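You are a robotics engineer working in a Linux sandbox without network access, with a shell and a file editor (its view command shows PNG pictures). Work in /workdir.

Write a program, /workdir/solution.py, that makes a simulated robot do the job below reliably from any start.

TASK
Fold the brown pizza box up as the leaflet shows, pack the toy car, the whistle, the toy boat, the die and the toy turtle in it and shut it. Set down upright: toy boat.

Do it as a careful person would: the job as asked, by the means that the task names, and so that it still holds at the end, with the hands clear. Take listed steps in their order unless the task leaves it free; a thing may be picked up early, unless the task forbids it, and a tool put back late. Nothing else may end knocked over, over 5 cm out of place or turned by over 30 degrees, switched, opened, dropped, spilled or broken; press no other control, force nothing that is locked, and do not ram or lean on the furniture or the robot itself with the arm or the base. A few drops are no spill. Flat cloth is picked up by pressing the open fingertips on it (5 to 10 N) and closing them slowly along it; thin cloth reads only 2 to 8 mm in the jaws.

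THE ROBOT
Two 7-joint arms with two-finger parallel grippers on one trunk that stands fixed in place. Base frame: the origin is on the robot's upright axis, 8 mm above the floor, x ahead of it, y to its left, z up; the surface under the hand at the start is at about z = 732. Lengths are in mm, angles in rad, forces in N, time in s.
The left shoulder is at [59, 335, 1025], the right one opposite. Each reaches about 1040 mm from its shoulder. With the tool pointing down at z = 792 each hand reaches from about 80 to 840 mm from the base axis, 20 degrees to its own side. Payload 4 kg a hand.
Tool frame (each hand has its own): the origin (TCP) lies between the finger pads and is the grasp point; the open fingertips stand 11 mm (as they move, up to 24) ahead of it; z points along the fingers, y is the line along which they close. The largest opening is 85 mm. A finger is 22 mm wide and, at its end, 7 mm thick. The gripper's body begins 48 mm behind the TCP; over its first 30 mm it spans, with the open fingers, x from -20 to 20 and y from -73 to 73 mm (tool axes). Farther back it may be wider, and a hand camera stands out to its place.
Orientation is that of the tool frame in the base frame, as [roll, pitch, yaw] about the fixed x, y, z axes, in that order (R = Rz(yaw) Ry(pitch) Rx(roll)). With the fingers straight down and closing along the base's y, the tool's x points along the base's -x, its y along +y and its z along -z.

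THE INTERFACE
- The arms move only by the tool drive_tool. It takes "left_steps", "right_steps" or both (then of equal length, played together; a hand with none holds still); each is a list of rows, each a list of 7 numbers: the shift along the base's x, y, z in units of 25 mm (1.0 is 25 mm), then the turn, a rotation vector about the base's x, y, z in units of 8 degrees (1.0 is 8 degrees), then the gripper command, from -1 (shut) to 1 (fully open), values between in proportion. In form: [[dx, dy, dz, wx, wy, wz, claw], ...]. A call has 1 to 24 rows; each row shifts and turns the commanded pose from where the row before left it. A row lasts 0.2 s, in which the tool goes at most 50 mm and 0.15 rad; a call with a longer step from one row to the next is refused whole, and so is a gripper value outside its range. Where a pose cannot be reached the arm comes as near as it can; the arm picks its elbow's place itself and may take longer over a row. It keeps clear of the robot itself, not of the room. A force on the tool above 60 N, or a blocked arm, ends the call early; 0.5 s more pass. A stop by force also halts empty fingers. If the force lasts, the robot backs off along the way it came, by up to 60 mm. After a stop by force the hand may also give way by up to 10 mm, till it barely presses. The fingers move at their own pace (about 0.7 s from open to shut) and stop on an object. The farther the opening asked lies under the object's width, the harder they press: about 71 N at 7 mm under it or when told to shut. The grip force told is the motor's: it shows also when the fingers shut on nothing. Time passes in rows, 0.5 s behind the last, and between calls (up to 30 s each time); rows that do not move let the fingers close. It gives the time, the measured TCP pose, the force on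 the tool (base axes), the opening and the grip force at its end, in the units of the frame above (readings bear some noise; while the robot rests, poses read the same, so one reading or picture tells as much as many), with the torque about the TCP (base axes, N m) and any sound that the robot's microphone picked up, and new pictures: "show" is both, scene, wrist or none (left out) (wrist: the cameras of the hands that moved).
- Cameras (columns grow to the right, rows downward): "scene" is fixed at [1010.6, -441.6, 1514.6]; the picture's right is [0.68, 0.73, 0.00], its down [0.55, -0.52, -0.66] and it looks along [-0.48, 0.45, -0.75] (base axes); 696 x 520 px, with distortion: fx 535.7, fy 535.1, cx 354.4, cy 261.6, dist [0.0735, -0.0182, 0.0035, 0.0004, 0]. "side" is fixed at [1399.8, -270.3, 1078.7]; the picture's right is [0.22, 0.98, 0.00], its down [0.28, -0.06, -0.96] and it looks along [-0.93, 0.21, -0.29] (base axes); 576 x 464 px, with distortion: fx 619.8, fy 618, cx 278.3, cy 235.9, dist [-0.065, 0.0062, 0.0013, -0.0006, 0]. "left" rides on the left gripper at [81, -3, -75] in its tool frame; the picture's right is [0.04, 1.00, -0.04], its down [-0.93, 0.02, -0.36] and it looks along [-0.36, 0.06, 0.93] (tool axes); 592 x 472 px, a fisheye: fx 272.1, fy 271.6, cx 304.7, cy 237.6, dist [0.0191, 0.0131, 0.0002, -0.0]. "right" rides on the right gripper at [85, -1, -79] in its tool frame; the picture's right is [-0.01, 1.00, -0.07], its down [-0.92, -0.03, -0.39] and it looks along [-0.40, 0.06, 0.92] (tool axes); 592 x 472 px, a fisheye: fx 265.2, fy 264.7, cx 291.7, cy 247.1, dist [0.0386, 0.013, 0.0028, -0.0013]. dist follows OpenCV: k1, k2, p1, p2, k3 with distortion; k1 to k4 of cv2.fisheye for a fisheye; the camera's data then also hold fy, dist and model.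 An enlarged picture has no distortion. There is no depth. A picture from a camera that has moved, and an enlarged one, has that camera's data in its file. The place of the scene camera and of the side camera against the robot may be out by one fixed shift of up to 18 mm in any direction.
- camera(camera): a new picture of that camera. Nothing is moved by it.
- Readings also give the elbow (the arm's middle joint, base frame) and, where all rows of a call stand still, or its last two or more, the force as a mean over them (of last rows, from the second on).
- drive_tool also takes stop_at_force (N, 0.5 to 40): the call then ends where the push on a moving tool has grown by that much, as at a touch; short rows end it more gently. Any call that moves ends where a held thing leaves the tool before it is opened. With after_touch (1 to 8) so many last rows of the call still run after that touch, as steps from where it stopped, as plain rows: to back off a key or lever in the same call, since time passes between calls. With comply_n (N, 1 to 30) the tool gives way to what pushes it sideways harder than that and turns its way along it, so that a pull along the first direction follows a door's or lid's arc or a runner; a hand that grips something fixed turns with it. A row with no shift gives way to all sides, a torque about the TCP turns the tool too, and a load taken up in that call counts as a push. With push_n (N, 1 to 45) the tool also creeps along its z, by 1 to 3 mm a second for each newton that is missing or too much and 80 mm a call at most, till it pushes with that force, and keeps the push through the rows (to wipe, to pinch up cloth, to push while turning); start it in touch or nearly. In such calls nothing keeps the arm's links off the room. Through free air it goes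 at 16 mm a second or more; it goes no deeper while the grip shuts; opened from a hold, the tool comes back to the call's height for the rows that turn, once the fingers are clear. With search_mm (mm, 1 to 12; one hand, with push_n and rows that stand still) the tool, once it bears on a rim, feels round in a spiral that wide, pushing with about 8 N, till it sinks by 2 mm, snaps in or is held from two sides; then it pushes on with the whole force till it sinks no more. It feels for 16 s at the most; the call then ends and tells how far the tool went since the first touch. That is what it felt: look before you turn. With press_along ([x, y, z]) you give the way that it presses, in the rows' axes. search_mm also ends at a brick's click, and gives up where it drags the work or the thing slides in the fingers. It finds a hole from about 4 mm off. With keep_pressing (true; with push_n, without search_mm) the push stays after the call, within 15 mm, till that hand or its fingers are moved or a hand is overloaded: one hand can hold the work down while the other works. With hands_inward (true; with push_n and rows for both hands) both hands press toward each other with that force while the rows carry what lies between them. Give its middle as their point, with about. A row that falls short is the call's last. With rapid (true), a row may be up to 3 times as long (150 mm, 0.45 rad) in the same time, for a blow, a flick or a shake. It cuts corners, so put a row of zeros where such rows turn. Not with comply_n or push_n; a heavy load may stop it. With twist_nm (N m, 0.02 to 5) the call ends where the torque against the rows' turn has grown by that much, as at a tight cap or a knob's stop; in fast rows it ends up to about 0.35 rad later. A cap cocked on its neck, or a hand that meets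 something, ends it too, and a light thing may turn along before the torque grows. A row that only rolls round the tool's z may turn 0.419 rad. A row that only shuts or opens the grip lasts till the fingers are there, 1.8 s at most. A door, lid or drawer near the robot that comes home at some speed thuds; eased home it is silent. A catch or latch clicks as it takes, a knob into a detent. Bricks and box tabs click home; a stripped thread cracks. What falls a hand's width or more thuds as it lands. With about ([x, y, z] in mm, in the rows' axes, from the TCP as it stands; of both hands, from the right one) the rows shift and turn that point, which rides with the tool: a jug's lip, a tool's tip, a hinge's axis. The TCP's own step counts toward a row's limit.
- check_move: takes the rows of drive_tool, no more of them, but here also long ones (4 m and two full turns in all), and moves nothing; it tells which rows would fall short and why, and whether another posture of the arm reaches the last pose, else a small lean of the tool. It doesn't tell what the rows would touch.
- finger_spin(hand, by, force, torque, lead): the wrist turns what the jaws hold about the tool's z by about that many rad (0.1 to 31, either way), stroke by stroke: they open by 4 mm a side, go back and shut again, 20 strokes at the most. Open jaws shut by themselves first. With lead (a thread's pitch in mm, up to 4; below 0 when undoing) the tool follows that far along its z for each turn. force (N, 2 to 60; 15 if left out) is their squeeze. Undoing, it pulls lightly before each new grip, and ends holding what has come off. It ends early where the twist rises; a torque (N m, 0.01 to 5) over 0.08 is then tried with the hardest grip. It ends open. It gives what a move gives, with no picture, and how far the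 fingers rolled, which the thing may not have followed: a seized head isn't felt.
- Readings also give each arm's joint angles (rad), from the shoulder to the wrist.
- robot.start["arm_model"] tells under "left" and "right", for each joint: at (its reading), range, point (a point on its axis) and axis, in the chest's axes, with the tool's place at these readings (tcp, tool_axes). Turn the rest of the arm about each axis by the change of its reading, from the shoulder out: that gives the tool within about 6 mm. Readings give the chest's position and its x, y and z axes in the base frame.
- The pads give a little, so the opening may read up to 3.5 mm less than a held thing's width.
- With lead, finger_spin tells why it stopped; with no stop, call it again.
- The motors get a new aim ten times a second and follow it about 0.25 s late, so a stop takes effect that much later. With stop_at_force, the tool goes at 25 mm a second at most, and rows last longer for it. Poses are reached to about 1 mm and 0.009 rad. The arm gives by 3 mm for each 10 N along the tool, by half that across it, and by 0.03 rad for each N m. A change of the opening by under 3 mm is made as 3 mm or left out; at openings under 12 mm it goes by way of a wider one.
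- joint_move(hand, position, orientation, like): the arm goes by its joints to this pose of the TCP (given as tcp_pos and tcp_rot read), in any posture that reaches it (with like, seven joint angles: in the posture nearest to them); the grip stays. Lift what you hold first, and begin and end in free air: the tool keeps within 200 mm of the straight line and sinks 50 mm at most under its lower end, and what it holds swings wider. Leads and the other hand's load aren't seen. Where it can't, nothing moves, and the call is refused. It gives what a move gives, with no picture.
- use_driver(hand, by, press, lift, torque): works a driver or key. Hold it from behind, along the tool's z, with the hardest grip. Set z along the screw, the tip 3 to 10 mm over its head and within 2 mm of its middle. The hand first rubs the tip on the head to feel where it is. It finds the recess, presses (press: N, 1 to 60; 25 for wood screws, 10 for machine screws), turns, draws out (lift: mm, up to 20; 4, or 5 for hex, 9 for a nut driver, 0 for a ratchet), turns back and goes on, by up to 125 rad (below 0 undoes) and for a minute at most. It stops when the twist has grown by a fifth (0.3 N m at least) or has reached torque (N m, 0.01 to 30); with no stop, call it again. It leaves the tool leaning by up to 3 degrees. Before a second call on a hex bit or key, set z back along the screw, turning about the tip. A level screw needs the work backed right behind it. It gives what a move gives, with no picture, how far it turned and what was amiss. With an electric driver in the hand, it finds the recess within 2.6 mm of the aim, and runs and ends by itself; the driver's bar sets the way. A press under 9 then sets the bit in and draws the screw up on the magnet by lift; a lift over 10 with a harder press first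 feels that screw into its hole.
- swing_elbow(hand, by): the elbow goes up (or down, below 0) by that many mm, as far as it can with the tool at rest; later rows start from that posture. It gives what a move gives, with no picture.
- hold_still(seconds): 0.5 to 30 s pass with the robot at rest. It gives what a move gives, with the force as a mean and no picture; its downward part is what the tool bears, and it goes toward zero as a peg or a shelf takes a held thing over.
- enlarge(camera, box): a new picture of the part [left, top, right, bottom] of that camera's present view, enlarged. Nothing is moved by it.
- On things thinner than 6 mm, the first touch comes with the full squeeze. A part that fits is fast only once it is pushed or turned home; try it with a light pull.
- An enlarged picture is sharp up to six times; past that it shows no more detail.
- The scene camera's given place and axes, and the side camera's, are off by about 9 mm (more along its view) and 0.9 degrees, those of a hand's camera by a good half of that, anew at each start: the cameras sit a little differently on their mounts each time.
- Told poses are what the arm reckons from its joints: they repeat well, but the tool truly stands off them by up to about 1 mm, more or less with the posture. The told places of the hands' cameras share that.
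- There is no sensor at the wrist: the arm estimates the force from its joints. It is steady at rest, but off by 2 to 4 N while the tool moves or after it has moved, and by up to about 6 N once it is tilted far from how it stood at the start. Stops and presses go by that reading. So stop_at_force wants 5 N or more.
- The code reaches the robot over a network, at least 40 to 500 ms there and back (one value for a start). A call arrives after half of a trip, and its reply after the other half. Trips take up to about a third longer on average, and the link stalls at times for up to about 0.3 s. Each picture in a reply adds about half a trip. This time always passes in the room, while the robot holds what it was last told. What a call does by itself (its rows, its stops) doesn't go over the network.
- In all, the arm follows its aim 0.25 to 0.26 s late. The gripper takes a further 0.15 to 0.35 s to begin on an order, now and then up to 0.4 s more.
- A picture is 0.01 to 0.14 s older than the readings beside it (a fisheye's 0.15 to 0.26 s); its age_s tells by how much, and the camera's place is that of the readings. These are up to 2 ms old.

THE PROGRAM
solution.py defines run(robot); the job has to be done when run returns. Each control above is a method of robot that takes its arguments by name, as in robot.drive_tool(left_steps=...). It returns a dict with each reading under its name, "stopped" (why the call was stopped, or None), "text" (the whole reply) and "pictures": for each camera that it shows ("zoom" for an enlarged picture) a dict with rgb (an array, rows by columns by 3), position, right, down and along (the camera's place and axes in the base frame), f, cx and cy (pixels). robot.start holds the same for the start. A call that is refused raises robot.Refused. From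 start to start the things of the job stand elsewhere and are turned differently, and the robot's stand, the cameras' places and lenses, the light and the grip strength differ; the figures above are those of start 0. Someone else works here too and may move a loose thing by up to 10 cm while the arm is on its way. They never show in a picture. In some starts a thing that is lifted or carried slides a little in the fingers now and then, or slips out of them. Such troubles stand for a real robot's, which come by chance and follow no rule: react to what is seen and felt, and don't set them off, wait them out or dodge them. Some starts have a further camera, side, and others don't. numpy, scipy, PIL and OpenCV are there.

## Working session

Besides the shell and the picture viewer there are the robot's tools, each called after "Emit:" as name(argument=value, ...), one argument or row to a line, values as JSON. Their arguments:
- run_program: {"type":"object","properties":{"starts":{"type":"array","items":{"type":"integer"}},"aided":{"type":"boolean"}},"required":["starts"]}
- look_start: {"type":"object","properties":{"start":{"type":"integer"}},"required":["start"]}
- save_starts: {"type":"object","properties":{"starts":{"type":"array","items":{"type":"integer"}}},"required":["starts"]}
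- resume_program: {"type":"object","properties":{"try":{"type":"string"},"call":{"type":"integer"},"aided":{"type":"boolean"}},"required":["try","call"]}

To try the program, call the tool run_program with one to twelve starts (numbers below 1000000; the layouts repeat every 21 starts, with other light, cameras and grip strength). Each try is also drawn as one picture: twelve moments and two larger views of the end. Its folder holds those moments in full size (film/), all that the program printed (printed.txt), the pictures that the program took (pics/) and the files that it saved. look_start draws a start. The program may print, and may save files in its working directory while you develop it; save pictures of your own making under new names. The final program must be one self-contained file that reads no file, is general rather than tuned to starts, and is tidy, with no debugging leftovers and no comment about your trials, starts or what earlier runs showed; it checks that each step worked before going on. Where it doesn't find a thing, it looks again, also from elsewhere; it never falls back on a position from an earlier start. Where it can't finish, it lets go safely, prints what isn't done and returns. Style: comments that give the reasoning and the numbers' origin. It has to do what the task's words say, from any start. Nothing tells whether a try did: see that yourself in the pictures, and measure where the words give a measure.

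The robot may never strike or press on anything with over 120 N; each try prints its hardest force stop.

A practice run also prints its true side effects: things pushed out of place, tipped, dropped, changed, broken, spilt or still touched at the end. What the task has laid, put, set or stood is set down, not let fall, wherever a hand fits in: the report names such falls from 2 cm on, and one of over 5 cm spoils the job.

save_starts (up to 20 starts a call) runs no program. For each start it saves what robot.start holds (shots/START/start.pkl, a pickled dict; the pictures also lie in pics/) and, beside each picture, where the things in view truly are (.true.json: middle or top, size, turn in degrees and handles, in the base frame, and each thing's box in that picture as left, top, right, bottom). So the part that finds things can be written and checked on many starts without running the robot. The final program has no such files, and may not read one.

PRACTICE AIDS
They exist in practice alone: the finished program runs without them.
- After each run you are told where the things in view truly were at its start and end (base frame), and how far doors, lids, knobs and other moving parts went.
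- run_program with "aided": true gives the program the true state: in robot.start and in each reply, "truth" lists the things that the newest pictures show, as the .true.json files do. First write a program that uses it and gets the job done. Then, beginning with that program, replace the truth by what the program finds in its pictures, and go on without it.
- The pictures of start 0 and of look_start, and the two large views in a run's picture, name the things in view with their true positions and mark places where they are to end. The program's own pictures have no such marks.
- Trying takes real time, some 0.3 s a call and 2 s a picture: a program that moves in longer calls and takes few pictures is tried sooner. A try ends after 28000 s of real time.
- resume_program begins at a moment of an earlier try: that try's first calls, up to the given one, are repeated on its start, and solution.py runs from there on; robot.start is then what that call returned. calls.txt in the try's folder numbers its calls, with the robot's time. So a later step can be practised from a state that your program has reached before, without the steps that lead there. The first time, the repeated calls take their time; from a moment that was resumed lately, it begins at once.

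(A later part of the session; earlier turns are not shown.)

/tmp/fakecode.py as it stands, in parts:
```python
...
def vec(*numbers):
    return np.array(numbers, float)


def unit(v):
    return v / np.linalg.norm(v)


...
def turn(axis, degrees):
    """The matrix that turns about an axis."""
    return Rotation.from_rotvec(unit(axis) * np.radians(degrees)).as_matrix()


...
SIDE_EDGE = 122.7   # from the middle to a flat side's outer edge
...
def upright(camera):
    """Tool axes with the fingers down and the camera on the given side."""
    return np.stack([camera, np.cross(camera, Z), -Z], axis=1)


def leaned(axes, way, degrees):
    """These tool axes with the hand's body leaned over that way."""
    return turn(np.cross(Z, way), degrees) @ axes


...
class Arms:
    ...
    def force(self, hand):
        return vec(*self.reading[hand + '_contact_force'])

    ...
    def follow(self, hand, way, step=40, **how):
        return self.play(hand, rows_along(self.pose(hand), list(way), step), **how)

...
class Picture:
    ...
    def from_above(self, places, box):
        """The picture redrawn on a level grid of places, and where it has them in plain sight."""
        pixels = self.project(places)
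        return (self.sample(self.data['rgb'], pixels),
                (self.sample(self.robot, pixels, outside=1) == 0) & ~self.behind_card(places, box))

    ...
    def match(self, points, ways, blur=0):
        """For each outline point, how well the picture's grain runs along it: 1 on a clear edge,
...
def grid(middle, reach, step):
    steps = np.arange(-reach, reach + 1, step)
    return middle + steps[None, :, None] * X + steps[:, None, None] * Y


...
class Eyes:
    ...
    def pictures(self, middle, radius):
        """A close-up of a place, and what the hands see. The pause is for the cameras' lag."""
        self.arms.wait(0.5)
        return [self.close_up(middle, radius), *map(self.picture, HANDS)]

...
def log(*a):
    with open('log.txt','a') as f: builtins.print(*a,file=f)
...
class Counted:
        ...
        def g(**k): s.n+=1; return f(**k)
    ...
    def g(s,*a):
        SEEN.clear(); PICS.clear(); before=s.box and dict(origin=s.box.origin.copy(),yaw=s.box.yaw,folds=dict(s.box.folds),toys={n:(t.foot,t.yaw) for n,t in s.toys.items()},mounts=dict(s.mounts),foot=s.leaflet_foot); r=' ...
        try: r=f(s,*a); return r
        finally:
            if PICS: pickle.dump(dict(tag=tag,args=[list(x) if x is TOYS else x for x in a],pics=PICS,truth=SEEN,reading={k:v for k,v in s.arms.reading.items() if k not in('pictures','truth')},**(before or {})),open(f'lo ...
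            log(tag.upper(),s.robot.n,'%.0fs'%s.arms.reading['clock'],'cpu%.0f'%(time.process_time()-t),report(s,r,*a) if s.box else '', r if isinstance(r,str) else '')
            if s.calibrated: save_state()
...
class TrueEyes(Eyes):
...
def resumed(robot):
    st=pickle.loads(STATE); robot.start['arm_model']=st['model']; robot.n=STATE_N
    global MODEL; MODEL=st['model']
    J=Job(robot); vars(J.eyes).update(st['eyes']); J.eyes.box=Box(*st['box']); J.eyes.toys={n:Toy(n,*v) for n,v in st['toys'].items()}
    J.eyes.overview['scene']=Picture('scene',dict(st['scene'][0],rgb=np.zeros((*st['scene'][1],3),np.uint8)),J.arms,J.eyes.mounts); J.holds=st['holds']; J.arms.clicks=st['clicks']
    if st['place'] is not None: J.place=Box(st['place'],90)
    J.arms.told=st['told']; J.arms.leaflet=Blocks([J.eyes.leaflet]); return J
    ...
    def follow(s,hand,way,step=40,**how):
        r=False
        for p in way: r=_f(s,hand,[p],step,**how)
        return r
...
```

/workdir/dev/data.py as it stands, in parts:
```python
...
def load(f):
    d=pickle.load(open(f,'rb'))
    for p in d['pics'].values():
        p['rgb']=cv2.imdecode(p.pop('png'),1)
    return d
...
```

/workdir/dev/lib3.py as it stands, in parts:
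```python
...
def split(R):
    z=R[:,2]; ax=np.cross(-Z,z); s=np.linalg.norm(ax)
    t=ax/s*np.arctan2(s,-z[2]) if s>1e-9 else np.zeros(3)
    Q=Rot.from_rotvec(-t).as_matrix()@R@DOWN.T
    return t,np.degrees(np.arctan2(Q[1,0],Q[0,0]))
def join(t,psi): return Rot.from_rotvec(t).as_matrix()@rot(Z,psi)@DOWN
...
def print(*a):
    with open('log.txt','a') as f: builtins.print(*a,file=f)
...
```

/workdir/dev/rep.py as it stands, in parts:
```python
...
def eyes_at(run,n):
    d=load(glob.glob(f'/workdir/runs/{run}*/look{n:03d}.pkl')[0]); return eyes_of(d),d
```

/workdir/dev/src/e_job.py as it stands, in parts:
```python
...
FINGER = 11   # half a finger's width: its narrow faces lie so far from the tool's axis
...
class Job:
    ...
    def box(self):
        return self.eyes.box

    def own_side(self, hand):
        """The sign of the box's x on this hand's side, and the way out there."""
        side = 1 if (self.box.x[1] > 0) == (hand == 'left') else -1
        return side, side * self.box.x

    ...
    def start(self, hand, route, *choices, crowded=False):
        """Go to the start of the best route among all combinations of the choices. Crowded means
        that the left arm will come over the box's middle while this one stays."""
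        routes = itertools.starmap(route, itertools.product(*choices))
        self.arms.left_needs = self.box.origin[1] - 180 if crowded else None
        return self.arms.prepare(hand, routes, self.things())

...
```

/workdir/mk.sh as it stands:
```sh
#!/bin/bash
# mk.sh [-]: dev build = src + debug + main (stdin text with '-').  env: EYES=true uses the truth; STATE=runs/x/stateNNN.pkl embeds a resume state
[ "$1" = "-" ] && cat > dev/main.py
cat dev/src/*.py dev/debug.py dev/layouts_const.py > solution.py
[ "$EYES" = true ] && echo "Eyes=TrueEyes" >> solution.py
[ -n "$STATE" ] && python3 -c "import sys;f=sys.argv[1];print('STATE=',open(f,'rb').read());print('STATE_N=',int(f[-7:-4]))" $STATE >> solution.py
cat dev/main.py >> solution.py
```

View /workdir/runs/063_start2029/film.png

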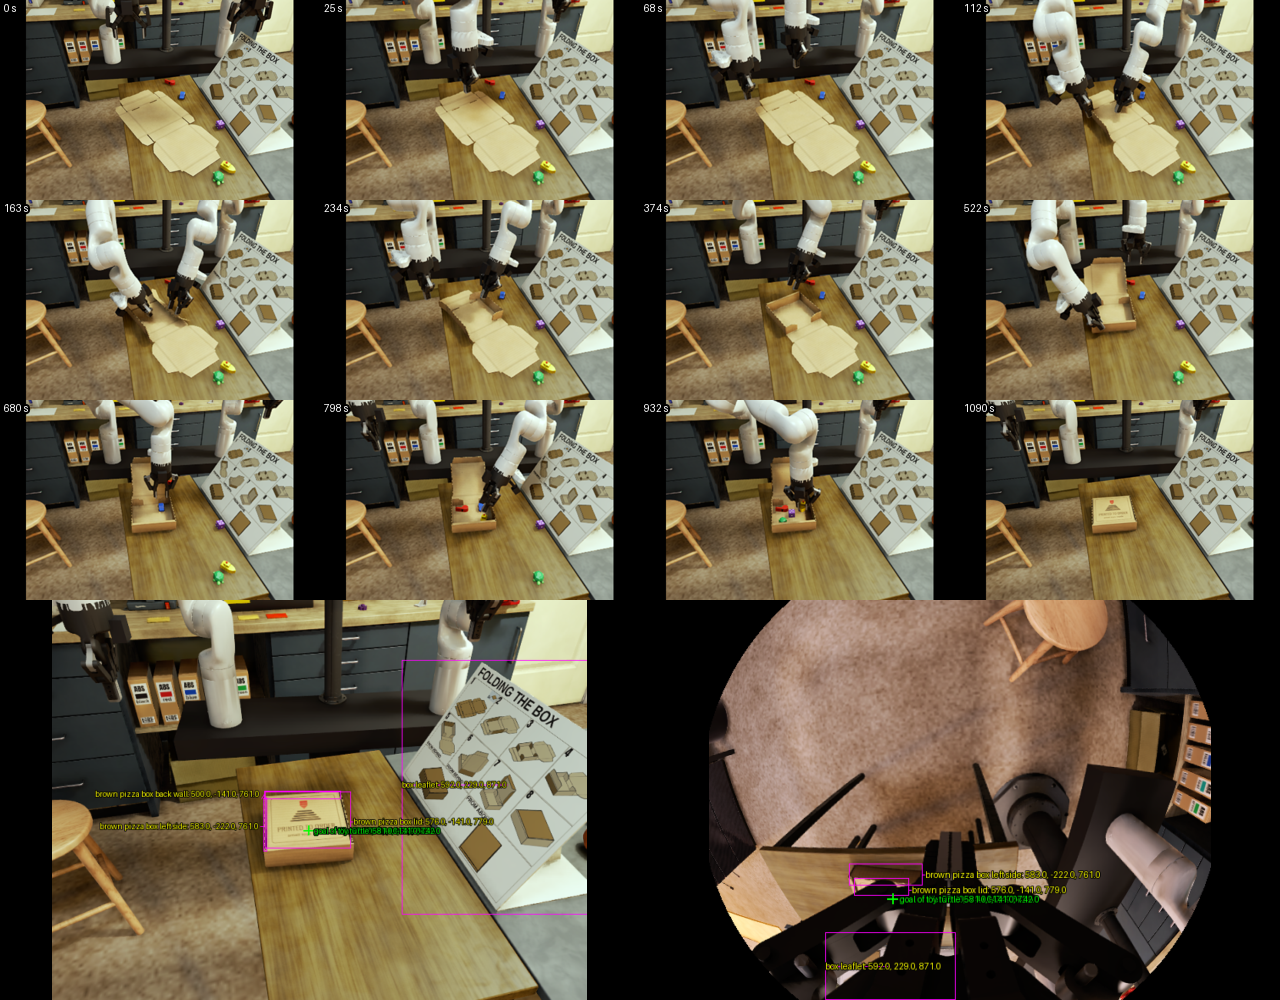

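```bash
cd /workdir; cat lg.sh; grep -n "fold_side<\|RETRY\|plan room" runs/063_start2023/log.txt | cut -c1-150 | head -50
```

```text
#!/bin/bash
# lg.sh run [from] [to]: the log between two call numbers, shortened
awk -v a=${2:-0} -v b=${3:-99999} '{ if (match($0,/^  \[[0-9]+\]/)) n=substr($0,4,RLENGTH-4)+0; else if ($0 ~ /^[A-Z]+ [0-9]+ /) n=$2+0; if (n>=a && n<=b) print }' runs/$1*/log.txt | grep -v "   plan [a-z]" | sed -E -e 's/ (s|fe|be)[+-]=(8[89]|9[01])//g' -e 's/ +/ /g' -e 's/\[ /[/g' -e 's/oF \[[^]]*\] //' | cut -c1-${W:-200}
34:  [40] fold_side<fold_sides r [-142.3    2.5   54.8] err [ 0.4  1.5 -0.2] F [0.1 1.3 1.3] oF [ 6.  3. 26.] g 40.0 
35:   plan fold_side<fold_sides right score 20 rank 1 rows 3 swing 0 cpu 0.1
36:  [41] fold_side<fold_sides r [-142.4    1.9    7.6] err [ 0.2  0.9 -0.4] F [ 2.7  1.5 -0.1] oF [ 7.  3. 26.] g 39.6 
37:  [42] fold_side<fold_sides r [-136.1    2.1    0.4] err [-12.5   0.6   2.4] F [-16.    3.3   6.5] oF [ 7.  3. 26.] g 40.0 
38:  [43] fold_side<fold_sides r [-134.1   -1.6    4. ] err [-10.5  -0.1   0.5] F [-12.4  -0.5   2.5] oF [ 6.  2. 26.] g 39.6 
39:  [44] fold_side<fold_sides r [-124.9   -0.1   18.4] err [-10.2  -0.1   0.4] F [-12.1  -1.6   2.4] oF [ 7.  2. 26.] g 39.6 
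40:  [45] fold_side<fold_sides r [-69.3  -0.3  16.1] err [-3.4 -0.3  7.8] F [-7.   1.1 14.5] oF [ 6.  2. 26.] g 40.3 
41:  [47] fold_side<fold_sides r [-118.6    1.3   72.7] err [0.2 1.3 0.1] F [ 0.3  0.2 -1.3] oF [ 6.  2. 26.] g 45.9 
44:   plan room [-25 -24   8] score 20 cpu 0
65:  [84] fold_side<fold_sides l [142.8  19.2  54.4] err [ 0.2  0.2 -0.6] F [1.7 1.2 0.1] oF [-1.  3. 33.] g 40.0 
66:   plan fold_side<fold_sides left score 20 rank 1 rows 3 swing 1 cpu 0.1
67:  [85] fold_side<fold_sides l [142.9  19.3   8.5] err [0.2 0.3 0.5] F [ 0.7  0.3 -1.4] oF [-1.  3. 33.] g 40.0 
68:  [86] fold_side<fold_sides l [135.2  15.9   1.2] err [11.6 -2.6  3.2] F [18.2  2.   9.9] oF [-1.  3. 32.] g 40.3 
69:  [87] fold_side<fold_sides l [133.7  21.4   4.3] err [10.1 -0.1  0.8] F [14.5  0.8  6.2] oF [-2.  3. 33.] g 40.3 
70:  [88] fold_side<fold_sides l [114.4  19.4  18.4] err [-0.3 -0.6  0.4] F [1.6 0.9 0.3] oF [-2.  3. 33.] g 40.0 
71:  [89] fold_side<fold_sides l [66.5 19.2 10.7] err [-0.2 -0.8  0.7] F [ 0.9 -0.   0.5] oF [-2.  3. 33.] g 40.0 
72:  [91] fold_side<fold_sides l [119.   19.8  72.8] err [ 0.2 -0.2  0.2] F [ 0.2 -0.2 -0.5] oF [-1.  3. 33.] g 45.9 
74:RETRY fold_side ('left', 157) it did not come out right 
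83:   plan room [0 0 0] score 20 cpu 0
92:  [120] fold_side<fold_sides l [142.   18.4  54.1] err [-0.7 -0.6 -0.9] F [ 1.  -0.1  0.1] oF [-2.  3. 31.] g 40.0 
93:   plan fold_side<fold_sides left score 20 rank 1 rows 3 swing 0 cpu 0.0
94:  [121] fold_side<fold_sides l [142.2  19.6   7.4] err [-0.5  0.6 -0.6] F [ 1.1 -0.2  0.2] oF [-2.  4. 32.] g 40.0 
95:  [122] fold_side<fold_sides l [134.6  15.8   1.2] err [11.  -2.7  3.2] F [19.8  0.9 10.4] oF [-3.  3. 31.] g 40.3 
96:  [123] fold_side<fold_sides l [132.5  20.7   4.5] err [ 8.9 -0.8  1. ] F [13.5  2.2  5. ] oF [-3.  2. 31.] g 40.0 
97:  [124] fold_side<fold_sides l [113.8  20.5  17.7] err [-0.9  0.5 -0.3] F [ 1.5 -0.1 -0.8] oF [-4.  1. 32.] g 40.0 
98:  [125] fold_side<fold_sides l [66.5 20.6 10. ] err [-0.2  0.6 -0. ] F [ 1.5 -0.4 -0.7] oF [-5.  1. 31.] g 40.0 
99:  [127] fold_side<fold_sides l [118.6  20.5  73.1] err [-0.3  0.5  0.5] F [ 1.1 -0.9 -1.6] oF [-3.  1. 31.] g 45.9 
101:RETRY fold_side ('left', 157) it did not come out right 
110:   plan room [0 0 0] score 20 cpu 0
119:  [156] fold_side<fold_sides l [142.1  -1.2  54.8] err [-0.5 -0.2 -0.2] F [ 1.6 -0.3 -0.7] oF [-2.  3. 31.] g 40.0 
120:   plan fold_side<fold_sides left score 20 rank 1 rows 3 swing 0 cpu 0.1
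121:  [157] fold_side<fold_sides l [142.   -0.6   7.2] err [-0.7  0.4 -0.8] F [ 1.6  0.1 -1.3] oF [-2.  3. 31.] g 40.0 
122:  [158] fold_side<fold_sides l [134.5  -3.7   1. ] err [10.9 -2.2  3. ] F [19.3  2.8 10.9] oF [-2.  3. 31.] g 40.3 
123:  [159] fold_side<fold_sides l [134.3   0.5   4.2] err [10.7 -1.   0.7] F [16.5 -0.2  5.9] oF [-2.  3. 32.] g 40.0 
124:  [160] fold_side<fold_sides l [126.4  -1.4  15.1] err [11.7 -1.4 -2.9] F [18.6  2.6  1.5] oF [-3.  4. 32.] g 40.0 
125:  [161] fold_side<fold_sides l [70.5 -0.6 15.5] err [ 3.8 -0.6  5.5] F [12.5  2.3 10.8] oF [-3.  3. 31.] g 40.3 
126:  [163] fold_side<fold_sides l [118.6   1.3  72.3] err [-0.2  1.3 -0.3] F [ 1.1 -0.7 -1.5] oF [-3.  3. 32.] g 45.9 
```

```bash
cd /workdir; for s in 1997 2020; do n=$(grep -n "RETRY pack_toy ('toy boat" runs/063_start$s/log.txt | head -1 | cut -d: -f1); sed -n "$((n-16)),$((n))p" runs/063_start$s/log.txt | cut -c1-170; echo; done
```

```text
   plan take_toy<pack_toy right score 14 rank 4 rows 12 swing 1 cpu 0.1
TOYS 513 785s cpu0  boat[ 548. -120.] 0 s0.92 
  [514] take_toy<pack_toy r [-38.4  41.6   5. ] err [-0.3 -0.8  0.5] F [-0.3 -0.3 -0.1] oF [-1.  0. -0.] g 43.5 
  [515] pinch<take_toy r [-38.5  41.6   4.6] err [-0.4 -0.8  0.1] F [-0.8 -0.4  0.4] oF [-1.  0.  0.] g 26.9 
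  [516] take_toy<pack_toy r [-38.4  42.   74.8] err [-0.3 -0.4  0.3] F [-0.5 -0.8  0. ] oF [-1.  0. -0.] g 26.9 
  [517] carry<pack_toy r [-41.8  41.9  66.9] err [ 0.2 -0.8 -0.2] F [-0.6  0.1 -0.1] oF [-1.  0. -0.] g 26.9 
   plan carry<pack_toy right score 16 rank 3 rows 1 swing 0 cpu 0.0
LOOK 521 794s cpu2 [588.2 -82.9 737.1] 89.0 ag[50. 45.] ba=39 
  [522] pack_toy<pack r [-43.   42.5  17.2] err [-0.1 -0.6  0.1] F [-0.3 -0.7 -0.3] oF [-0.  0. -0.] g 26.9 
  [523] pack_toy<pack r [-43.3  42.1   5.2] err [-0.4 -1.   0.1] F [ 0.3 -0.7 -0.9] oF [-0.  0. -0.] g 26.9 
  [524] pack_toy<pack r [-43.3  42.1   5.9] err [-0.4 -1.   0.8] F [ 0.2 -0.4 -0.6] oF [-0.  0. -0.] g 35.5 
  [525] pack_toy<pack r [-43.4  42.9  67.2] err [-0.5 -0.2  0.1] F [ 1.4 -0.8 -0.3] oF [-0.  0. -0.] g 35.5 
LOOK 529 802s cpu2 [588.5 -80.3 737.1] 90.8 ag[49. 44.] ba=40 
TOYS 533 806s cpu0  boat[ 547. -124.] 0 s0.96 
   packed toy boat [56.3 59.6]
FUNNEL 537 808s cpu0 [-8.   0.8 16.5] 
RETRY pack_toy ('toy boat',) it did not come out right 

   plan take_toy<pack_toy right score 18 rank 1 rows 13 swing 0 cpu 0.1
TOYS 357 593s cpu0  boat[355. 104.] 336 s0.79 
  [358] take_toy<pack_toy r [187.3 231.5   2.3] err [ 2.2 -2.   0.8] F [ 0.1 -1.7  1.8] oF [-1. -0.  1.] g 42.8 
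  [359] pinch<take_toy r [187.2 231.5   2.8] err [ 2.1 -2.   1.3] F [-0.1 -1.6  1.4] oF [-1. -0.  1.] g 28.1 
  [360] take_toy<pack_toy r [187.1 230.9  73.7] err [ 2.  -2.6  2.2] F [-1.2 -1.3  0. ] oF [-1. -0.  1.] g 28.1 
  [362] carry<pack_toy r [ 39.7 -30.9  69.5] err [ 0.9 -2.4  1.2] F [ 0.4 -0.2 -0.2] oF [-2. -1.  1.] g 28.1 
   plan carry<pack_toy right score 12 rank 8 rows 25 swing 0 cpu 0.3
LOOK 366 609s cpu2 [589.5 -82.1 737.2] 90.0 ag[51. 46.] ba=42 
  [367] pack_toy<pack r [ 39.5 -32.1  19.2] err [ 1.5 -3.3  0.9] F [ 0.7 -0.1  1.5] oF [-2. -1.  1.] g 28.1 
  [368] pack_toy<pack r [ 39.3 -31.9   6.8] err [ 1.3 -3.1  0.5] F [ 0.8 -1.5  1.7] oF [-2. -1.  1.] g 28.1 
  [369] pack_toy<pack r [ 39.3 -31.9   7.7] err [ 1.3 -3.1  1.3] F [ 0.8 -1.6  2. ] oF [-2. -1.  1.] g 37.6 
  [370] pack_toy<pack r [ 39.1 -31.7  69.1] err [ 1.1 -2.9  0.7] F [ 0.1 -1.1  0.4] oF [-2. -1.  2.] g 37.6 
LOOK 374 618s cpu1 [589.3 -81.9 737.2] 90.0 ag[52.] ba=42 
TOYS 378 620s cpu0  boat[623. -43.] 180 s0.89 
   packed toy boat [51.3 65.3]
FUNNEL 382 622s cpu0 [4.2 1.  8.5] 
RETRY pack_toy ('toy boat',) it did not come out right 
```

```bash
cd /workdir; for d in runs/06[23]_*; do echo -n "${d: -4}: "; grep FUNNEL $d/log.txt | sed -E 's/FUNNEL ([0-9]+) [0-9]+s cpu[0-9]+ /\1/' | tr -s ' \n' ' '; echo; done; grep -n "def " dev/src/d_eyes.py | cut -c1-110
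```

```text
1995: 386[10.3 -0.2 27.2] 460[ 9.3 -0.7 26.7] 
1997: 405[-10.5 -0.2 27.3] 513[-12.2 0.2 17.2] 548[-9.3 -0.5 20.2] 
1998: 383[ 1. 9. 27.2] 457[ 2.2 9.2 26.8] 
2006: 392[-11.2 -1. 24. ] 
2007: 401[-11.3 0.2 24. ] 477[-9.5 -0.5 26.3] 
2009: 408[10.7 -1.3 27.2] 482[10.2 -0.7 26. ] 
2012: 423[10. 0.5 26.2] 528[-4. 2.8 14.5] 562[-25.7 -4.7 29.5] 
2013: 465[-6.2 -8.3 25.2] 562[-9.8 0. 24. ] 
1997: 421[-11. 0.3 27.8] 502[-12.3 -0. 16.8] 537[-8. 0.8 16.5] 552[-5.3 1.3 18.3] 
2006: 452[ 9.5 -0.2 24.5] 527[10.5 -0.7 26. ] 
2013: 432[-6.3 -7.3 25.2] 556[-9.3 -0.2 24. ] 
2017: 404[ 9.8 -0.2 25.2] 479[11. -1.3 26.7] 
2020: 382[4.2 1. 8.5] 439[11.2 -0.3 21. ] 520[10. 0.7 19.3] 
2022: 396[-11. -1. 27.] 471[-10.8 0.5 25.8] 
2023: 477[ 9.8 -0.8 22.7] 552[10.3 -0.7 24.3] 
2024: 396[ 9.7 -0.7 25.2] 474[10.2 -1.2 24.7] 
2025: 390[ 9.8 1.2 23.8] 467[ 4. 4.3 15.7] 501[10.5 -0.8 24.7] 
2026: 430[-0.7 10.3 26.2] 510[-0.5 9.7 25.2] 
2028: 417[ 9.3 -0.5 27.5] 530[ 9.8 -0.5 27.3] 
2029: 397[-9.2 3.3 25.3] 471[ 6.8 5.2 16. ] 506[-10.3 -0.8 27. ] 
4:def outline_samples(outline, spacing=6):
20:def box_edges(frames, eye=None):
31:def box_normals(frames):
35:def free_edges(box):
47:    def __init__(self, camera, data, arms, mounts):
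56:    def mask_arm(self, arms, hand):
69:    def place(self):
76:    def eye(self):
79:    def project(self, points):
94:    def edges(self, points, ways):
101:    def sample(image, pixels, outside=0):
104:    def faces(self, box):
109:    def shows(self, box):
114:    def from_above(self, places, box):
120:    def behind_card(self, places, box):
124:    def grain(self, blur):
134:    def match(self, points, ways, blur=0):
143:    def fluted(self, points, ways):
153:    def nearest_edges(self, points, ways, reach):
169:def search(sights, middle, reach, step, turns):
186:def grid(middle, reach, step):
191:def purity(rgb, name):
196:def widened(mask, by):
201:def cut_out(rgb, seen, card, name):
225:def match_toy(name, near, pictures, box):
260:def likely_spots(name, places, allowed, pictures, box):
274:    def __init__(self, robot, arms):
281:    def picture(self, camera, reply=None):
285:    def close_up(self, middle, radius):
294:    def pictures(self, middle, radius):
299:    def agreement(self, pictures):
307:    def seek_box(self, pictures, reach, step, turns):
314:    def targets(self, picture, reach):
320:    def fit(self, pictures, reaches, folds=(), cameras=(), height=0.01):
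328:        def change(by):
336:        def misses(by):
352:    def find_blank(self, picture, guesses, *range_of_search):
363:    def first_look(self):
375:    def find_leaflet(self, pictures, foot, yaw, *range_of_search):
384:    def check_leaflet(self):
390:    def keep_view(self, camera):
399:    def calibrate(self, table=None):
413:    def measure_fold(self, name, pictures):
444:    def move_box(self, was, box):
451:    def look(self, expect=()):
478:    def seek_toy(self, name, pictures):
493:    def find_toys(self, names):
500:    def funnel(self):
```

```bash
cd /workdir; sed -n 100,123p dev/src/d_eyes.py; sed -n 186,298p dev/src/d_eyes.py; sed -n 476,510p dev/src/d_eyes.py; sed -n '/^TOYS/,$p' dev/src/b_box.py; cat dev/rep.py dev/show.py
```

```text
    @staticmethod
    def sample(image, pixels, outside=0):
        return cv2.remap(image, pixels.astype(np.float32), None, cv2.INTER_LINEAR, borderValue=outside)

    def faces(self, box):
        """Which of the box's outline points are edges that no card hides."""
        points, _ = box_edges(box.frames(), self.eye)
        return free_edges(box) & ~(Blocks(box.blocks()).hide(points, self.eye) & FOREIGN).any(axis=0)

    def shows(self, box):
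        """Which of those are in the picture, and not behind the robot."""
        pixels = self.project(box_edges(box.frames(), self.eye)[0])
        return self.faces(box) & (self.sample(self.robot, pixels[None], outside=1)[0] == 0)

    def from_above(self, places, box):
        """The picture redrawn on a level grid of places, and where it has them in plain sight."""
        pixels = self.project(places)
        return (self.sample(self.data['rgb'], pixels),
                (self.sample(self.robot, pixels, outside=1) == 0) & ~self.behind_card(places, box))

    def behind_card(self, places, box):
        hidden = Blocks(box.blocks()).hide(places.reshape(-1, 3), self.eye)
        return hidden.any(axis=0).reshape(places.shape[:2])

def grid(middle, reach, step):
    steps = np.arange(-reach, reach + 1, step)
    return middle + steps[None, :, None] * X + steps[:, None, None] * Y


def purity(rgb, name):
    """How strongly each pixel has a toy's hue. The root keeps its shaded faces in."""
    return np.maximum(0, (np.sqrt(rgb + 10.0) @ np.transpose(TOYS[name][1])).min(axis=2)).astype(np.float32)


def widened(mask, by):
    patch = cv2.getStructuringElement(cv2.MORPH_ELLIPSE, (2 * by + 1,) * 2)
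    return cv2.dilate(mask.astype(np.uint8), patch) > 0


def cut_out(rgb, seen, card, name):
    """How much of each pixel belongs to the toy in the middle, and how strong its hue is.

    Table and card each have a little of some toys' hues; that is taken off. Blur mixes the toy's
    rim with this ground, and glare pales its top. So the hue only gives the toy's core. Round
    that, what counts is how far a colour is off the ground's, in any shade.
    """
    hue, roots = purity(rgb, name), np.sqrt(rgb + 10.0)
    ground_hue, ground = np.zeros_like(hue), np.zeros_like(roots)
    for part in sorted(filter(np.any, (seen & card, seen & ~card)), key=lambda part: np.median(hue[part])):
        ground_hue[widened(part, 4)] = np.percentile(hue[part], 55)
        ground[widened(part, 4)] = unit(np.median(roots[part], axis=0))
    hue = cv2.GaussianBlur((hue - ground_hue) * seen, (0, 0), 1.5)
    strongest = cv2.GaussianBlur(hue, (0, 0), 2.5)[35:-35, 35:-35].max()
    if strongest < 0.4:
        return None, 0
    core = hue > 0.4 * strongest
    toy = np.median(roots[core], axis=0)
    apart = toy - ground * (ground @ toy)[..., None]
    share = np.maximum(3 * (roots * apart).sum(axis=2) / (apart @ toy + 1e-9), 4.5 * hue / strongest)
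    share = (np.clip(share - 0.7, 0, 1) * widened(core, 8) * seen).astype(np.float32)
    return cv2.morphologyEx(share, cv2.MORPH_CLOSE, np.ones((7, 7))) * seen, strongest


def match_toy(name, near, pictures, box):
    """Fit a toy's silhouette to its hue within 20 mm of a place. Gives how well the two overlap,
    from 0 to 1 and less for a faint hue, and the toy."""
    level, window, half = 10, 62, 42
    near = box.floor_under(near)
    places, sights, faint = grid(near + level * Z, window, 1), [], 0
    for picture in pictures:
        rgb, seen = picture.from_above(places, box)
        if seen[half:-half, half:-half].mean() > 0.4:
            ray = picture.eye - near
            card = picture.behind_card(picture.eye + (places - picture.eye) * (1 + (level + CARD) / ray[2]), box)
            coloured, strongest = cut_out(rgb, seen, card, name)
            faint = min(1, max(faint, strongest / 2.5))
            if strongest:
                sights.append((coloured, seen.astype(np.float32), ray / ray[2],
                               min(strongest, 2) * picture.data['f'] * ray[2] ** 2 / np.linalg.norm(ray) ** 3))
                DEBUG.append((rgb, coloured, strongest))  #DEV
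    best = 0, None
    for yaw in range(0, 360, 4) if sights else ():
        both = either = 1e-9
        for coloured, seen, slant, weight in sights:
            shape = np.zeros((2 * half + 1,) * 2, np.float32)
            for part in TOYS[name][2]:
                corners = part @ turn(Z, yaw).T
                flat = (corners - slant * (corners[:, 2:] - level))[:, :2] + half
                cv2.fillConvexPoly(shape, cv2.convexHull((8 * flat).astype(np.int32)), 1, shift=3)
            overlap, area = (cv2.matchTemplate(image, shape, cv2.TM_CCORR) for image in (coloured, seen))
            both += weight * overlap
            either += weight * np.maximum(400, area + coloured.sum() - overlap)
        _, score, _, at = cv2.minMaxLoc(faint * both / either)
        if score > best[0]:
            best = score, Toy(name, near + vec(*at, 0) - (window - half) * (X + Y), yaw)
    return best


def likely_spots(name, places, allowed, pictures, box):
    """The four allowed places, on a grid of 3 mm, with most of a toy's hue in a patch of its size."""
    views = [picture.from_above(places + 10 * Z, box) for picture in pictures]
    hue = sum(purity(rgb, name) * seen for rgb, seen in views) / np.maximum(1, sum(seen for _, seen in views))
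    blobs = (cv2.GaussianBlur(hue, (0, 0), 3) - 1.3 * cv2.GaussianBlur(hue, (0, 0), 9)) * allowed
    for _ in range(4):
        spot = places.reshape(-1, 3)[blobs.argmax()]
        blobs[np.linalg.norm(places - spot, axis=2) < 30] = -np.inf
        yield spot


class Eyes:
    """Keeps track of the box, the toys and the leaflet."""

    def __init__(self, robot, arms):
        self.robot, self.arms = robot, arms
        self.box, self.toys, self.mounts, self.overview = None, {}, {}, {}
        self.leaflet, self.leaflet_foot, self.leaflet_yaw = None, None, None
        self.calibrated = False
        self.views = {}   # pictures of the flat blank, each with where it has its edges

    def picture(self, camera, reply=None):
        reply = reply or self.robot.camera(camera=camera)
        return Picture(camera, *reply['pictures'].values(), self.arms, self.mounts)

    def close_up(self, middle, radius):
        """The scene camera's view, enlarged round a place."""
        scene = self.overview['scene']
        size = vec(*scene.robot.shape[::-1])
        half = size * min(0.5, radius * scene.data['f'] / np.linalg.norm(middle - scene.eye) / size[0])
        pixel = np.clip(scene.project(middle), half, size - half)
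        frame = np.r_[pixel - half, pixel + half].astype(int).tolist()
        return self.picture('scene', self.robot.enlarge(camera='scene', box=frame))

    def pictures(self, middle, radius):
        """A close-up of a place, and what the hands see. The pause is for the cameras' lag."""
        self.arms.wait(0.5)
        return [self.close_up(middle, radius), *map(self.picture, HANDS)]

            self.measure_fold(name, pictures)

    def seek_toy(self, name, pictures):
        """Look for a toy where it was, then as far round as someone may have moved it; or all over
        the table, which ends at the leaflet, if it has no place yet. Says whether it is seen."""
        was = self.toys.get(name)
        score, toy = match_toy(name, was.foot, pictures, self.box) if was else (0, None)
        if score < 0.7 or np.linalg.norm(toy.foot - was.foot) > 12:
            places = grid(was.foot, 150, 3) if was else grid(self.box.origin, 450, 3)
            spots = likely_spots(name, places, places[..., 1] < self.leaflet_foot[1] + 60, pictures, self.box)
            score, toy = max([(score, toy)] + [match_toy(name, spot, pictures, self.box) for spot in spots],
                             key=lambda match: match[0])
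        self.scores = score  #DEV
        if score > 0.5:
            self.toys[name] = toy
        return score > 0.5

    def find_toys(self, names):
        """Look for these toys, and give the names of those that are not seen."""
        feet = [self.toys[name].foot for name in names if name in self.toys] or [self.box.origin]
        radius = np.linalg.norm(np.ptp(feet, axis=0)) / 2 + (170 if set(names) <= set(self.toys) else 600)
        pictures = self.pictures((np.min(feet, axis=0) + np.max(feet, axis=0)) / 2, radius)
        return [name for name in names if not self.seek_toy(name, pictures)]

    def funnel(self):
        """Where the boat's red funnel is, from its foot: the place that is red from all sides."""
        boat = self.toys['toy boat']
        places = np.vstack([grid(boat.foot + z * Z, 26, 2) for z in range(4, 31, 2)])
        views = [picture.from_above(places, self.box) for picture in self.pictures(boat.foot, 130)]
        red = sum(seen * (np.minimum(purity(rgb, 'whistle'), 5) - 3) for rgb, seen in views)
        aboard = Blocks([boat.block()]).distance(places.reshape(-1, 3)) < 4
        return places.reshape(-1, 3)[aboard][np.argsort(red.ravel()[aboard])[-12:]].mean(axis=0) - boat.foot
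TOYS = {
    'toy car': ((48, 28, 22), ((0, -1, 1), (-1.6, 1.3, 0.3)),
                [oblong(-24, 24, -11.5, 11.5, 4, 13) + oblong(-14, 6, -10, 10, 22)]),
    'whistle': ((51, 25, 18), ((1, -1.7, 0.7), (1, 0.5, -1.5)),
                [disc(-13, 0, 12.5, 0, 18), oblong(-13, 25.5, 5.5, 12.5, 1, 17)]),
    'toy boat': ((49, 25, 28), ((-1.3, 2.3, -1), (2, -1, -1)),
                 [oblong(-24.5, 0, -12.5, 12.5, 3, 12) + disc(8, 0, 12.5, 3, 12) + [(24.5, 0, 12)],
                  oblong(-18, 2, -8, 8, 12, 21)]),
    'die': ((24, 24, 24), ((-0.4, -0.9, 1.3), (2, -1.7, -0.3)), [oblong(-11.5, 11.5, -11.5, 11.5, 1, 23)]),
    'toy turtle': ((44, 30, 20), ((-1, 1, 0), (0, 1, -1)),
                   [disc(-5, 0, 15, 4, 10) + disc(-5, 0, 7, 20), disc(16, 0, 5.5, 5, 11)]
                   + [disc(x, y, 4, 1, 5) for x in (7, -16) for y in (11.5, -11.5)]),
}


class Toy:
    def __init__(self, name, foot, yaw):
        self.name, self.foot, self.yaw = name, foot, yaw
        self.size = vec(*TOYS[name][0])

    def half_extent(self, yaw):
        """How far it reaches from its middle, along x and y of axes turned by the yaw."""
        return (abs(turn(Z, self.yaw - yaw)) @ self.size)[:2] / 2

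    def shift_to(self, other):
        """How far off a finger aimed at this toy would meet the other. Its ends count alike."""
        alike = 4 if self.name == 'die' else 2
        return np.linalg.norm(other.foot - self.foot) + abs(wrapped(alike * (other.yaw - self.yaw))) / alike / 4

    def gripped(self, axes):
        """The toy once pads with these tool axes have turned it square to them."""
        return Toy(self.name, self.foot, self.yaw + wrapped(4 * (heading(axes[:, 1]) - self.yaw)) / 4)

    def block(self):
        return self.foot + Z * self.size[2] / 2, turn(Z, self.yaw), self.size / 2


def leaflet_block(foot, yaw):
    """The leaflet, 420 by 306, leans back on a stand at 60 degrees from the middle of its foot."""
    axes = turn(Z, yaw) @ turn(X, 60)
    return foot + 153 * axes[:, 1], axes, vec(210, 153, 0)


"""replay helper: E,d=eyes_at(run,n)"""
from data import *
import sys,time,os
ns=source(); globals().update(ns)
TRUE={'front wall':'front','wall top':'rim','inner wall':'inner','back wall':'back','lid':'lid','lid flap':'flap'}
for _w,_s in (('right',1),('left',-1)):
    for _n in ('side','front ear','back ear','lid wing'): TRUE[_w+' '+_n]=(_n.replace('lid ',''),_s)
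def short(k): return k[:2] if isinstance(k,str) else ''.join(w[0] for w in k[0].split())+'+-'[k[1]<0]
class R(Stub):
    def camera(s,camera): return dict(pictures={camera:s.pics[camera]})
    def enlarge(s,camera,box): return dict(pictures={'zoom':s.pics['scene']})
    def hold_still(s,seconds): return s.reading
ST=start(0)
def eyes_of(d):
    r=R(dict(ST,**d['reading'])); r.start['arm_model']=ST['arm_model']; r.pics,r.reading=d['pics'],d['reading']; arms=Arms(r); E=Eyes(r,arms)
    E.mounts=d['mounts']; E.box=Box(d['origin'],d['yaw'],d['folds']); E.toys={n:Toy(n,*v) for n,v in d['toys'].items()}; E.leaflet_foot=d['foot']
    E.overview['scene']=Picture('scene',ST['pictures']['scene'],arms,E.mounts); return E
def eyes_at(run,n):
    d=load(glob.glob(f'/workdir/runs/{run}*/look{n:03d}.pkl')[0]); return eyes_of(d),d
"""show.py run n [n...] : model drawn on the pictures of looks -> /tmp/show.png"""
from rep import *
rows=[]
for n in sys.argv[2:]:
    E,d=eyes_at(sys.argv[1],int(n))
    try: E.look(*d['args']) if d['tag']=='look' else setattr(E,'last',E.pictures(E.box.origin,290))
    except Failed as e: print(e)
    print(n,E.box.origin,E.box.yaw,{short(k):round(v) for k,v in E.box.folds.items() if v},getattr(E,'scores',0),[(p.camera,round(E.agreement([p]),2),int(p.shows(E.box).sum())) for p in E.last])
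    ims=[]
    for p in E.last:
        im=p.data['rgb'][...,::-1].copy(); px=p.project(box_edges(E.box.frames(),p.eye)[0])[p.shows(E.box)]
        for q in px: cv2.circle(im,tuple(int(v) for v in q),1,(0,255,0),-1)
        ims.append(cv2.resize(im,(int(im.shape[1]*380/im.shape[0]),380)))
    rows.append(np.hstack(ims))
w=max(r.shape[1] for r in rows); cv2.imwrite('/tmp/show.png',np.vstack([np.pad(r,((0,0),(0,w-r.shape[1]),(0,0))) for r in rows]))
```

```bash
cd /workdir/dev; export OMP_NUM_THREADS=1; cat > t20.py <<'E'
from rep import *
cases=[('063_start2020',382),('063_start2020',520),('063_start1997',502),('063_start1997',537),('063_start2025',467),('063_start2029',471),('062_start2012',528),('063_start2017',404)]
rows=[]
for run,n in cases:
    E,d=eyes_at(run,n); b=E.toys['toy boat']; ims=[]
    for p in E.pictures(b.foot,130):
        pl=grid(b.foot+24*Z,40,0.5); rgb,seen=p.from_above(pl,E.box); im=rgb[...,::-1].copy(); im[~seen]//=3
        f=b.foot+turn(Z,b.yaw)@vec(-10,0,0); q=((f-b.foot)[:2]+40)*2
        cv2.circle(im,tuple(int(v) for v in q),12,(0,255,0),1); ims.append(im)
    rows.append(np.hstack(ims))
cv2.imwrite('/tmp/show.png',np.hstack([np.vstack(rows[:4]),np.vstack(rows[4:])]))
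E
python3 t20.py
```

```text
(no output)
```

View /tmp/show.png

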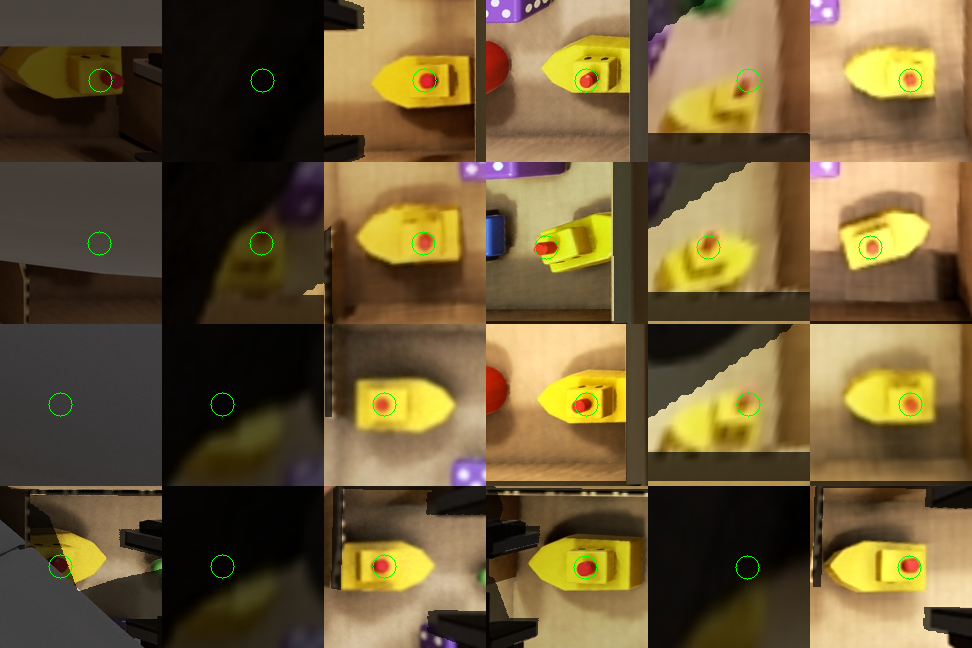

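```bash
cd /workdir; python3 - <<'E'
import glob,re
for f in sorted(glob.glob('runs/06[23]_*/log.txt')):
    L=[l for l in open(f) if re.match(r'  \[\d+\] fold_side<',l)]
    out=[]
    for i in range(0,len(L)-6,7):
        s=L[i].split()[2]
        for l in L[i+2:i+5]:
            v=[[float(x) for x in g.split()] for g in re.findall(r'\[([-\d\. e]+)\]',l)[1:4]]
            s+=' %4.1f/%2.0f/%2.0f'%(abs(v[1][0]),abs(v[2][0]),v[2][2])
        out.append(s)
    print(f[5:8],f[14:18],' | '.join(out))
E
grep -n "^HALF\|^SIDE_EDGE\|^WALL\|^CARD" dev/src/*.py
```

```text
062 1995 r 11.9/14/ 5 11.3/13/-0  9.7/12/ 0 | l 11.4/15/10 11.0/13/ 8  9.4/12/ 2
062 1997 r  8.9/10/-0  8.0/ 9/-2  6.6/ 7/-2 | l  8.3/14/ 6  7.6/11/ 2  7.8/10/-3
062 1998 r  9.7/15/ 9  8.4/11/ 4  7.7/11/ 0 | l 12.5/12/ 4 11.9/10/ 0 11.0/10/-2
062 2006 r 12.1/16/ 3 11.1/12/ 2  9.6/12/ 1 | l 13.2/19/ 7 13.3/16/ 4 11.5/17/ 5
062 2007 r 11.1/12/ 2  9.9/11/-0  7.8/10/ 1 | l 10.5/12/ 8  9.0/11/ 4  9.3/ 8/-2
062 2009 r  9.6/13/ 9  7.8/10/ 3  9.1/ 6/-3 | l 12.7/13/ 6 12.1/12/ 2 10.1/11/ 0
062 2012 r 12.4/20/ 9 12.3/16/ 4 15.3/20/ 1 | l 12.4/14/ 6 12.0/11/ 3 12.7/11/-0
062 2013 r 12.8/17/ 8 10.8/12/ 2 10.2/12/ 2 | l 11.6/16/ 6 11.0/14/ 2  9.8/12/ 2
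063 1997 r  8.3/11/-1  7.8/ 9/-2  5.7/ 6/-3 | l  8.3/13/ 6  8.1/10/ 2  8.6/12/-2
063 2006 r 11.9/16/ 5 10.9/14/ 3  9.8/12/ 2 | l 12.8/20/ 7 12.9/18/ 6 11.8/16/ 2
063 2013 r 12.5/16/ 9 10.8/13/ 4 10.7/13/ 3 | l 11.8/15/ 8 10.9/15/ 4  9.8/13/ 0
063 2017 r 10.1/16/ 8  8.6/11/ 3  8.2/11/-1 | l 11.6/12/ 3  9.8/11/ 0  8.5/10/-0
063 2020 r 12.5/19/ 8 10.9/16/ 5  9.7/14/ 3 | l 12.9/13/ 5 12.8/14/ 5 11.6/13/ 3
063 2022 r 10.0/18/ 7  8.5/15/ 5  8.4/14/ 1 | l 12.0/14/ 5 10.9/10/ 4 10.0/ 8/-2
063 2023 r 12.5/16/ 6 10.5/12/ 2 10.2/12/ 2 | l 11.6/18/10 10.1/14/ 6  0.3/ 2/ 0 | l 11.0/20/10  8.9/14/ 5  0.9/ 2/-1 | l 10.9/19/11 10.7/16/ 6 11.7/19/ 2
063 2024 r 12.5/16/ 6 11.2/12/ 3  9.8/10/ 2 | l 11.8/17/10  9.3/15/ 6  9.1/13/-0
063 2025 r 11.7/14/ 5 10.9/11/ 3  8.9/11/ 2 | l 11.1/14/ 7 10.7/13/ 4 10.2/11/ 2
063 2026 r 10.8/11/ 2  9.9/10/ 1  7.8/ 8/ 0 | l  9.9/15/ 7  9.2/12/ 3  8.7/11/-2
063 2028 r  9.7/13/ 2  9.0/11/ 1  6.2/ 8/ 2 | l  9.2/13/ 6  8.1/12/ 2  8.5/11/-2
063 2029 r 12.3/14/ 2 11.5/12/-1  8.7/10/ 1 | l 12.2/21/12 11.7/18/ 7 11.1/17/ 2
dev/src/b_box.py:5:CARD = 3.0          # thickness; the creases turn about the card's middle
dev/src/b_box.py:6:HALF = 81.5         # from the middle to each of the base's four creases
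dev/src/b_box.py:7:SIDE_EDGE = 122.7   # from the middle to a flat side's outer edge
dev/src/b_box.py:8:WALL = 41.2         # a wall, from its crease to its top
```

```bash
cd /workdir; ls runs/063_start2023/ | grep state | tr '\n' ' '; grep -n -A14 "^def resumed\|^def go_on\|^def save_state\|^def snap" dev/debug.py | cut -c1-200 | head -50; grep -n SNAP dev/debug.py | cut -c1-200; W=130 ./lg.sh 063_start2023 70 86
```

```text
state023.pkl state027.pkl state033.pkl state039.pkl state051.pkl state055.pkl state064.pkl state076.pkl state082.pkl state095.pkl state103.pkl state107.pkl state113.pkl state119.pkl state131.pkl state139.pkl state143.pkl state149.pkl state155.pkl state167.pkl state175.pkl state181.pkl state189.pkl state197.pkl state205.pkl state211.pkl state219.pkl state227.pkl state233.pkl state242.pkl state248.pkl state258.pkl state274.pkl state280.pkl state285.pkl state306.pkl state321.pkl state334.pkl state341.pkl state361.pkl state374.pkl state380.pkl state387.pkl state393.pkl state401.pkl state409.pkl state413.pkl state417.pkl state423.pkl state431.pkl state439.pkl state443.pkl state447.pkl state453.pkl state461.pkl state469.pkl state473.pkl state477.pkl state481.pkl state488.pkl state496.pkl state504.pkl state508.pkl state512.pkl state518.pkl state526.pkl state534.pkl state538.pkl state544.pkl state548.pkl state552.pkl state558.pkl state564.pkl state593.pkl state597.pkl 140:def save_state():
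141-    E=JOB.eyes; d={k:v for k,v in vars(E).items() if k not in('robot','arms','box','toys','views','last','overview')}; W=E.overview['scene']
142-    pickle.dump(dict(eyes=d,scene=({k:v for k,v in W.data.items() if k!='rgb'},W.robot.shape),box=(E.box.origin,E.box.yaw,E.box.folds),toys={n:(t.foot,t.yaw) for n,t in E.toys.items()},told=JOB.ar
143-SNAP=()
144-_init=Job.__init__
145-def init(s,robot):
146-    global JOB; JOB=s; _init(s,robot)
147-Job.__init__=init
148:def resumed(robot):
149-    st=pickle.loads(STATE); robot.start['arm_model']=st['model']; robot.n=STATE_N
150-    global MODEL; MODEL=st['model']
151-    J=Job(robot); vars(J.eyes).update(st['eyes']); J.eyes.box=Box(*st['box']); J.eyes.toys={n:Toy(n,*v) for n,v in st['toys'].items()}
152-    J.eyes.overview['scene']=Picture('scene',dict(st['scene'][0],rgb=np.zeros((*st['scene'][1],3),np.uint8)),J.arms,J.eyes.mounts); J.holds=st['holds']; J.arms.clicks=st['clicks']
153-    if st['place'] is not None: J.place=Box(st['place'],90)
154-    J.arms.told=st['told']; J.arms.leaflet=Blocks([J.eyes.leaflet]); return J
155-main=_run=run
156:def go_on(J,first):
157-    global FIRST,Job; FIRST=first; cls=Job; cls.__new__=lambda *a:J; cls.__init__=lambda *a:None; _run(J.arms.robot)
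158-def run(robot):
159-    global MODEL; MODEL=robot.start.get('arm_model'); robot=Counted(robot)
160-    try: main(robot)
161-    except Failed as e:
162-        if robot.fake: raise
163-        log('STUCK',e,' > '.join(f'{f.name}:{f.lineno}' for f in traceback.extract_tb(e.__traceback__))); zoom(JOB.eyes)
164-def stepwise():
165-    _f=Arms.follow
166-    def follow(s,hand,way,step=40,**how):
167-        r=False
168-        for p in way: r=_f(s,hand,[p],step,**how)
169-        return r
170-    Arms.follow=follow
38:        if any(n in caller() for n in SNAP): zoom(JOB.eyes)
143:SNAP=()
 [70] hover<stand_aside l [164.8 39.9 130.3] err [-0.2 -0.1 0.3] F [1.3 -0.4 -1.1] g 0.0 
 [72] press_base<fold_side r [-16.4 0.3 70.4] err [-1.4 0.3 0.4] F [0.3 1.1 0.2] g 0.0 
LOOK 76 139s cpu0 [511.7 -140.5 732.1] 97.0 ag[72.] 
 [77] press_base<fold_side r [-15.9 0.3 12.3] err [-1. 0. 0.3] F [1.5 0.1 -0.2] g 0.0 
 [78] press_base<fold_side r [-16. 0.3 6.8] err [-1.6 -4. 16.8] F [-1.1 2.9 32.9] g 0.0 
LOOK 82 144s cpu0 [511.8 -140.7 732.1] 96.9 ag[71.] 
 [84] fold_side<fold_sides l [142.8 19.2 54.4] err [0.2 0.2 -0.6] F [1.7 1.2 0.1] g 40.0 
 [85] fold_side<fold_sides l [142.9 19.3 8.5] err [0.2 0.3 0.5] F [0.7 0.3 -1.4] g 40.0 
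 [86] fold_side<fold_sides l [135.2 15.9 1.2] err [11.6 -2.6 3.2] F [18.2 2. 9.9] g 40.3 
```

```bash
cd /workdir; python3 - <<'E'
import json
for t in json.load(open('shots/7/pics/000_scene.true.json'))['things']:
    if 'right side' in t['name'] or t['name']=='brown pizza box': print(t)
E
STATE=runs/063_start2023/state082.pkl ./mk.sh - <<'E'
def main(robot):
    J=resumed(robot); hand='left'; A=J.arms
    box,(side,out),gap=J.box,J.own_side(hand),40
    def on_edge(x_first, z_first, x_second, z_second,y=20,lean=0):
        apart = (x_first - x_second) * out + (z_first - z_second) * Z
        across = unit(apart + np.sqrt((gap + 4) ** 2 - apart @ apart) * upright(out)[:, 1])
        camera = unit(np.cross(Z, across))
        middle = box(side * (SIDE_EDGE + (x_first + x_second) / 2), y, (z_first + z_second) / 2)
        axes=leaned(np.stack([camera, across, np.cross(camera, across)], 1),out,lean)
        return middle + FINGER * axes[:,0], axes, gap
    def angle():
        T={t['name']:t for t in robot.camera(camera='left')['truth']}
        t=T.get('brown pizza box right side',{}); return {k:v for k,v in t.items() if k in('centre','angle','turned_to','at','joint')} or t
    J.start(hand,lambda:[[on_edge(7,55,11,55),on_edge(7,8,11,8)]])
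    for d,d2,z,step,lean,zs in [(13,7,-2,2,0,0),(13,7,-2,4.5,0,0),(13,7,-2,9,0,0),(13,7,-1,2,0,3),(13,7,-2,2,0,3),(13,7,-1,2,3,3),(13,7,-2,2,-3,0),(16,8,-2,2,0,0),(16,8,-2,4.5,0,3),(19,10,-2,4.5,0,3)]:
        e=lambda *a:on_edge(*a,lean=lean)
        A.follow(hand,[e(7,8,11,8)])
        z2=z if zs==0 else zs
        A.follow(hand,[e(7,z,11,z2),e(-d,z,-d2,z2)],4); f0=A.force(hand)
        A.follow(hand,[e(-d,7,-d2,zs)],step)
        log('VAR',(d,d2,z,step,lean,zs),f0,A.force(hand),angle())
        A.follow(hand,[e(7,7,11,7)],10)
E
```

```text
{'name': 'brown pizza box', 'centre': [536.0, -118.0, 735.0], 'size': [163.0, 163.0, 3.0], 'yaw': 89.0, 'tilt': 0, 'foot_top_z': [733.0, 736.0], 'box': [285, 260, 425, 370]}
```

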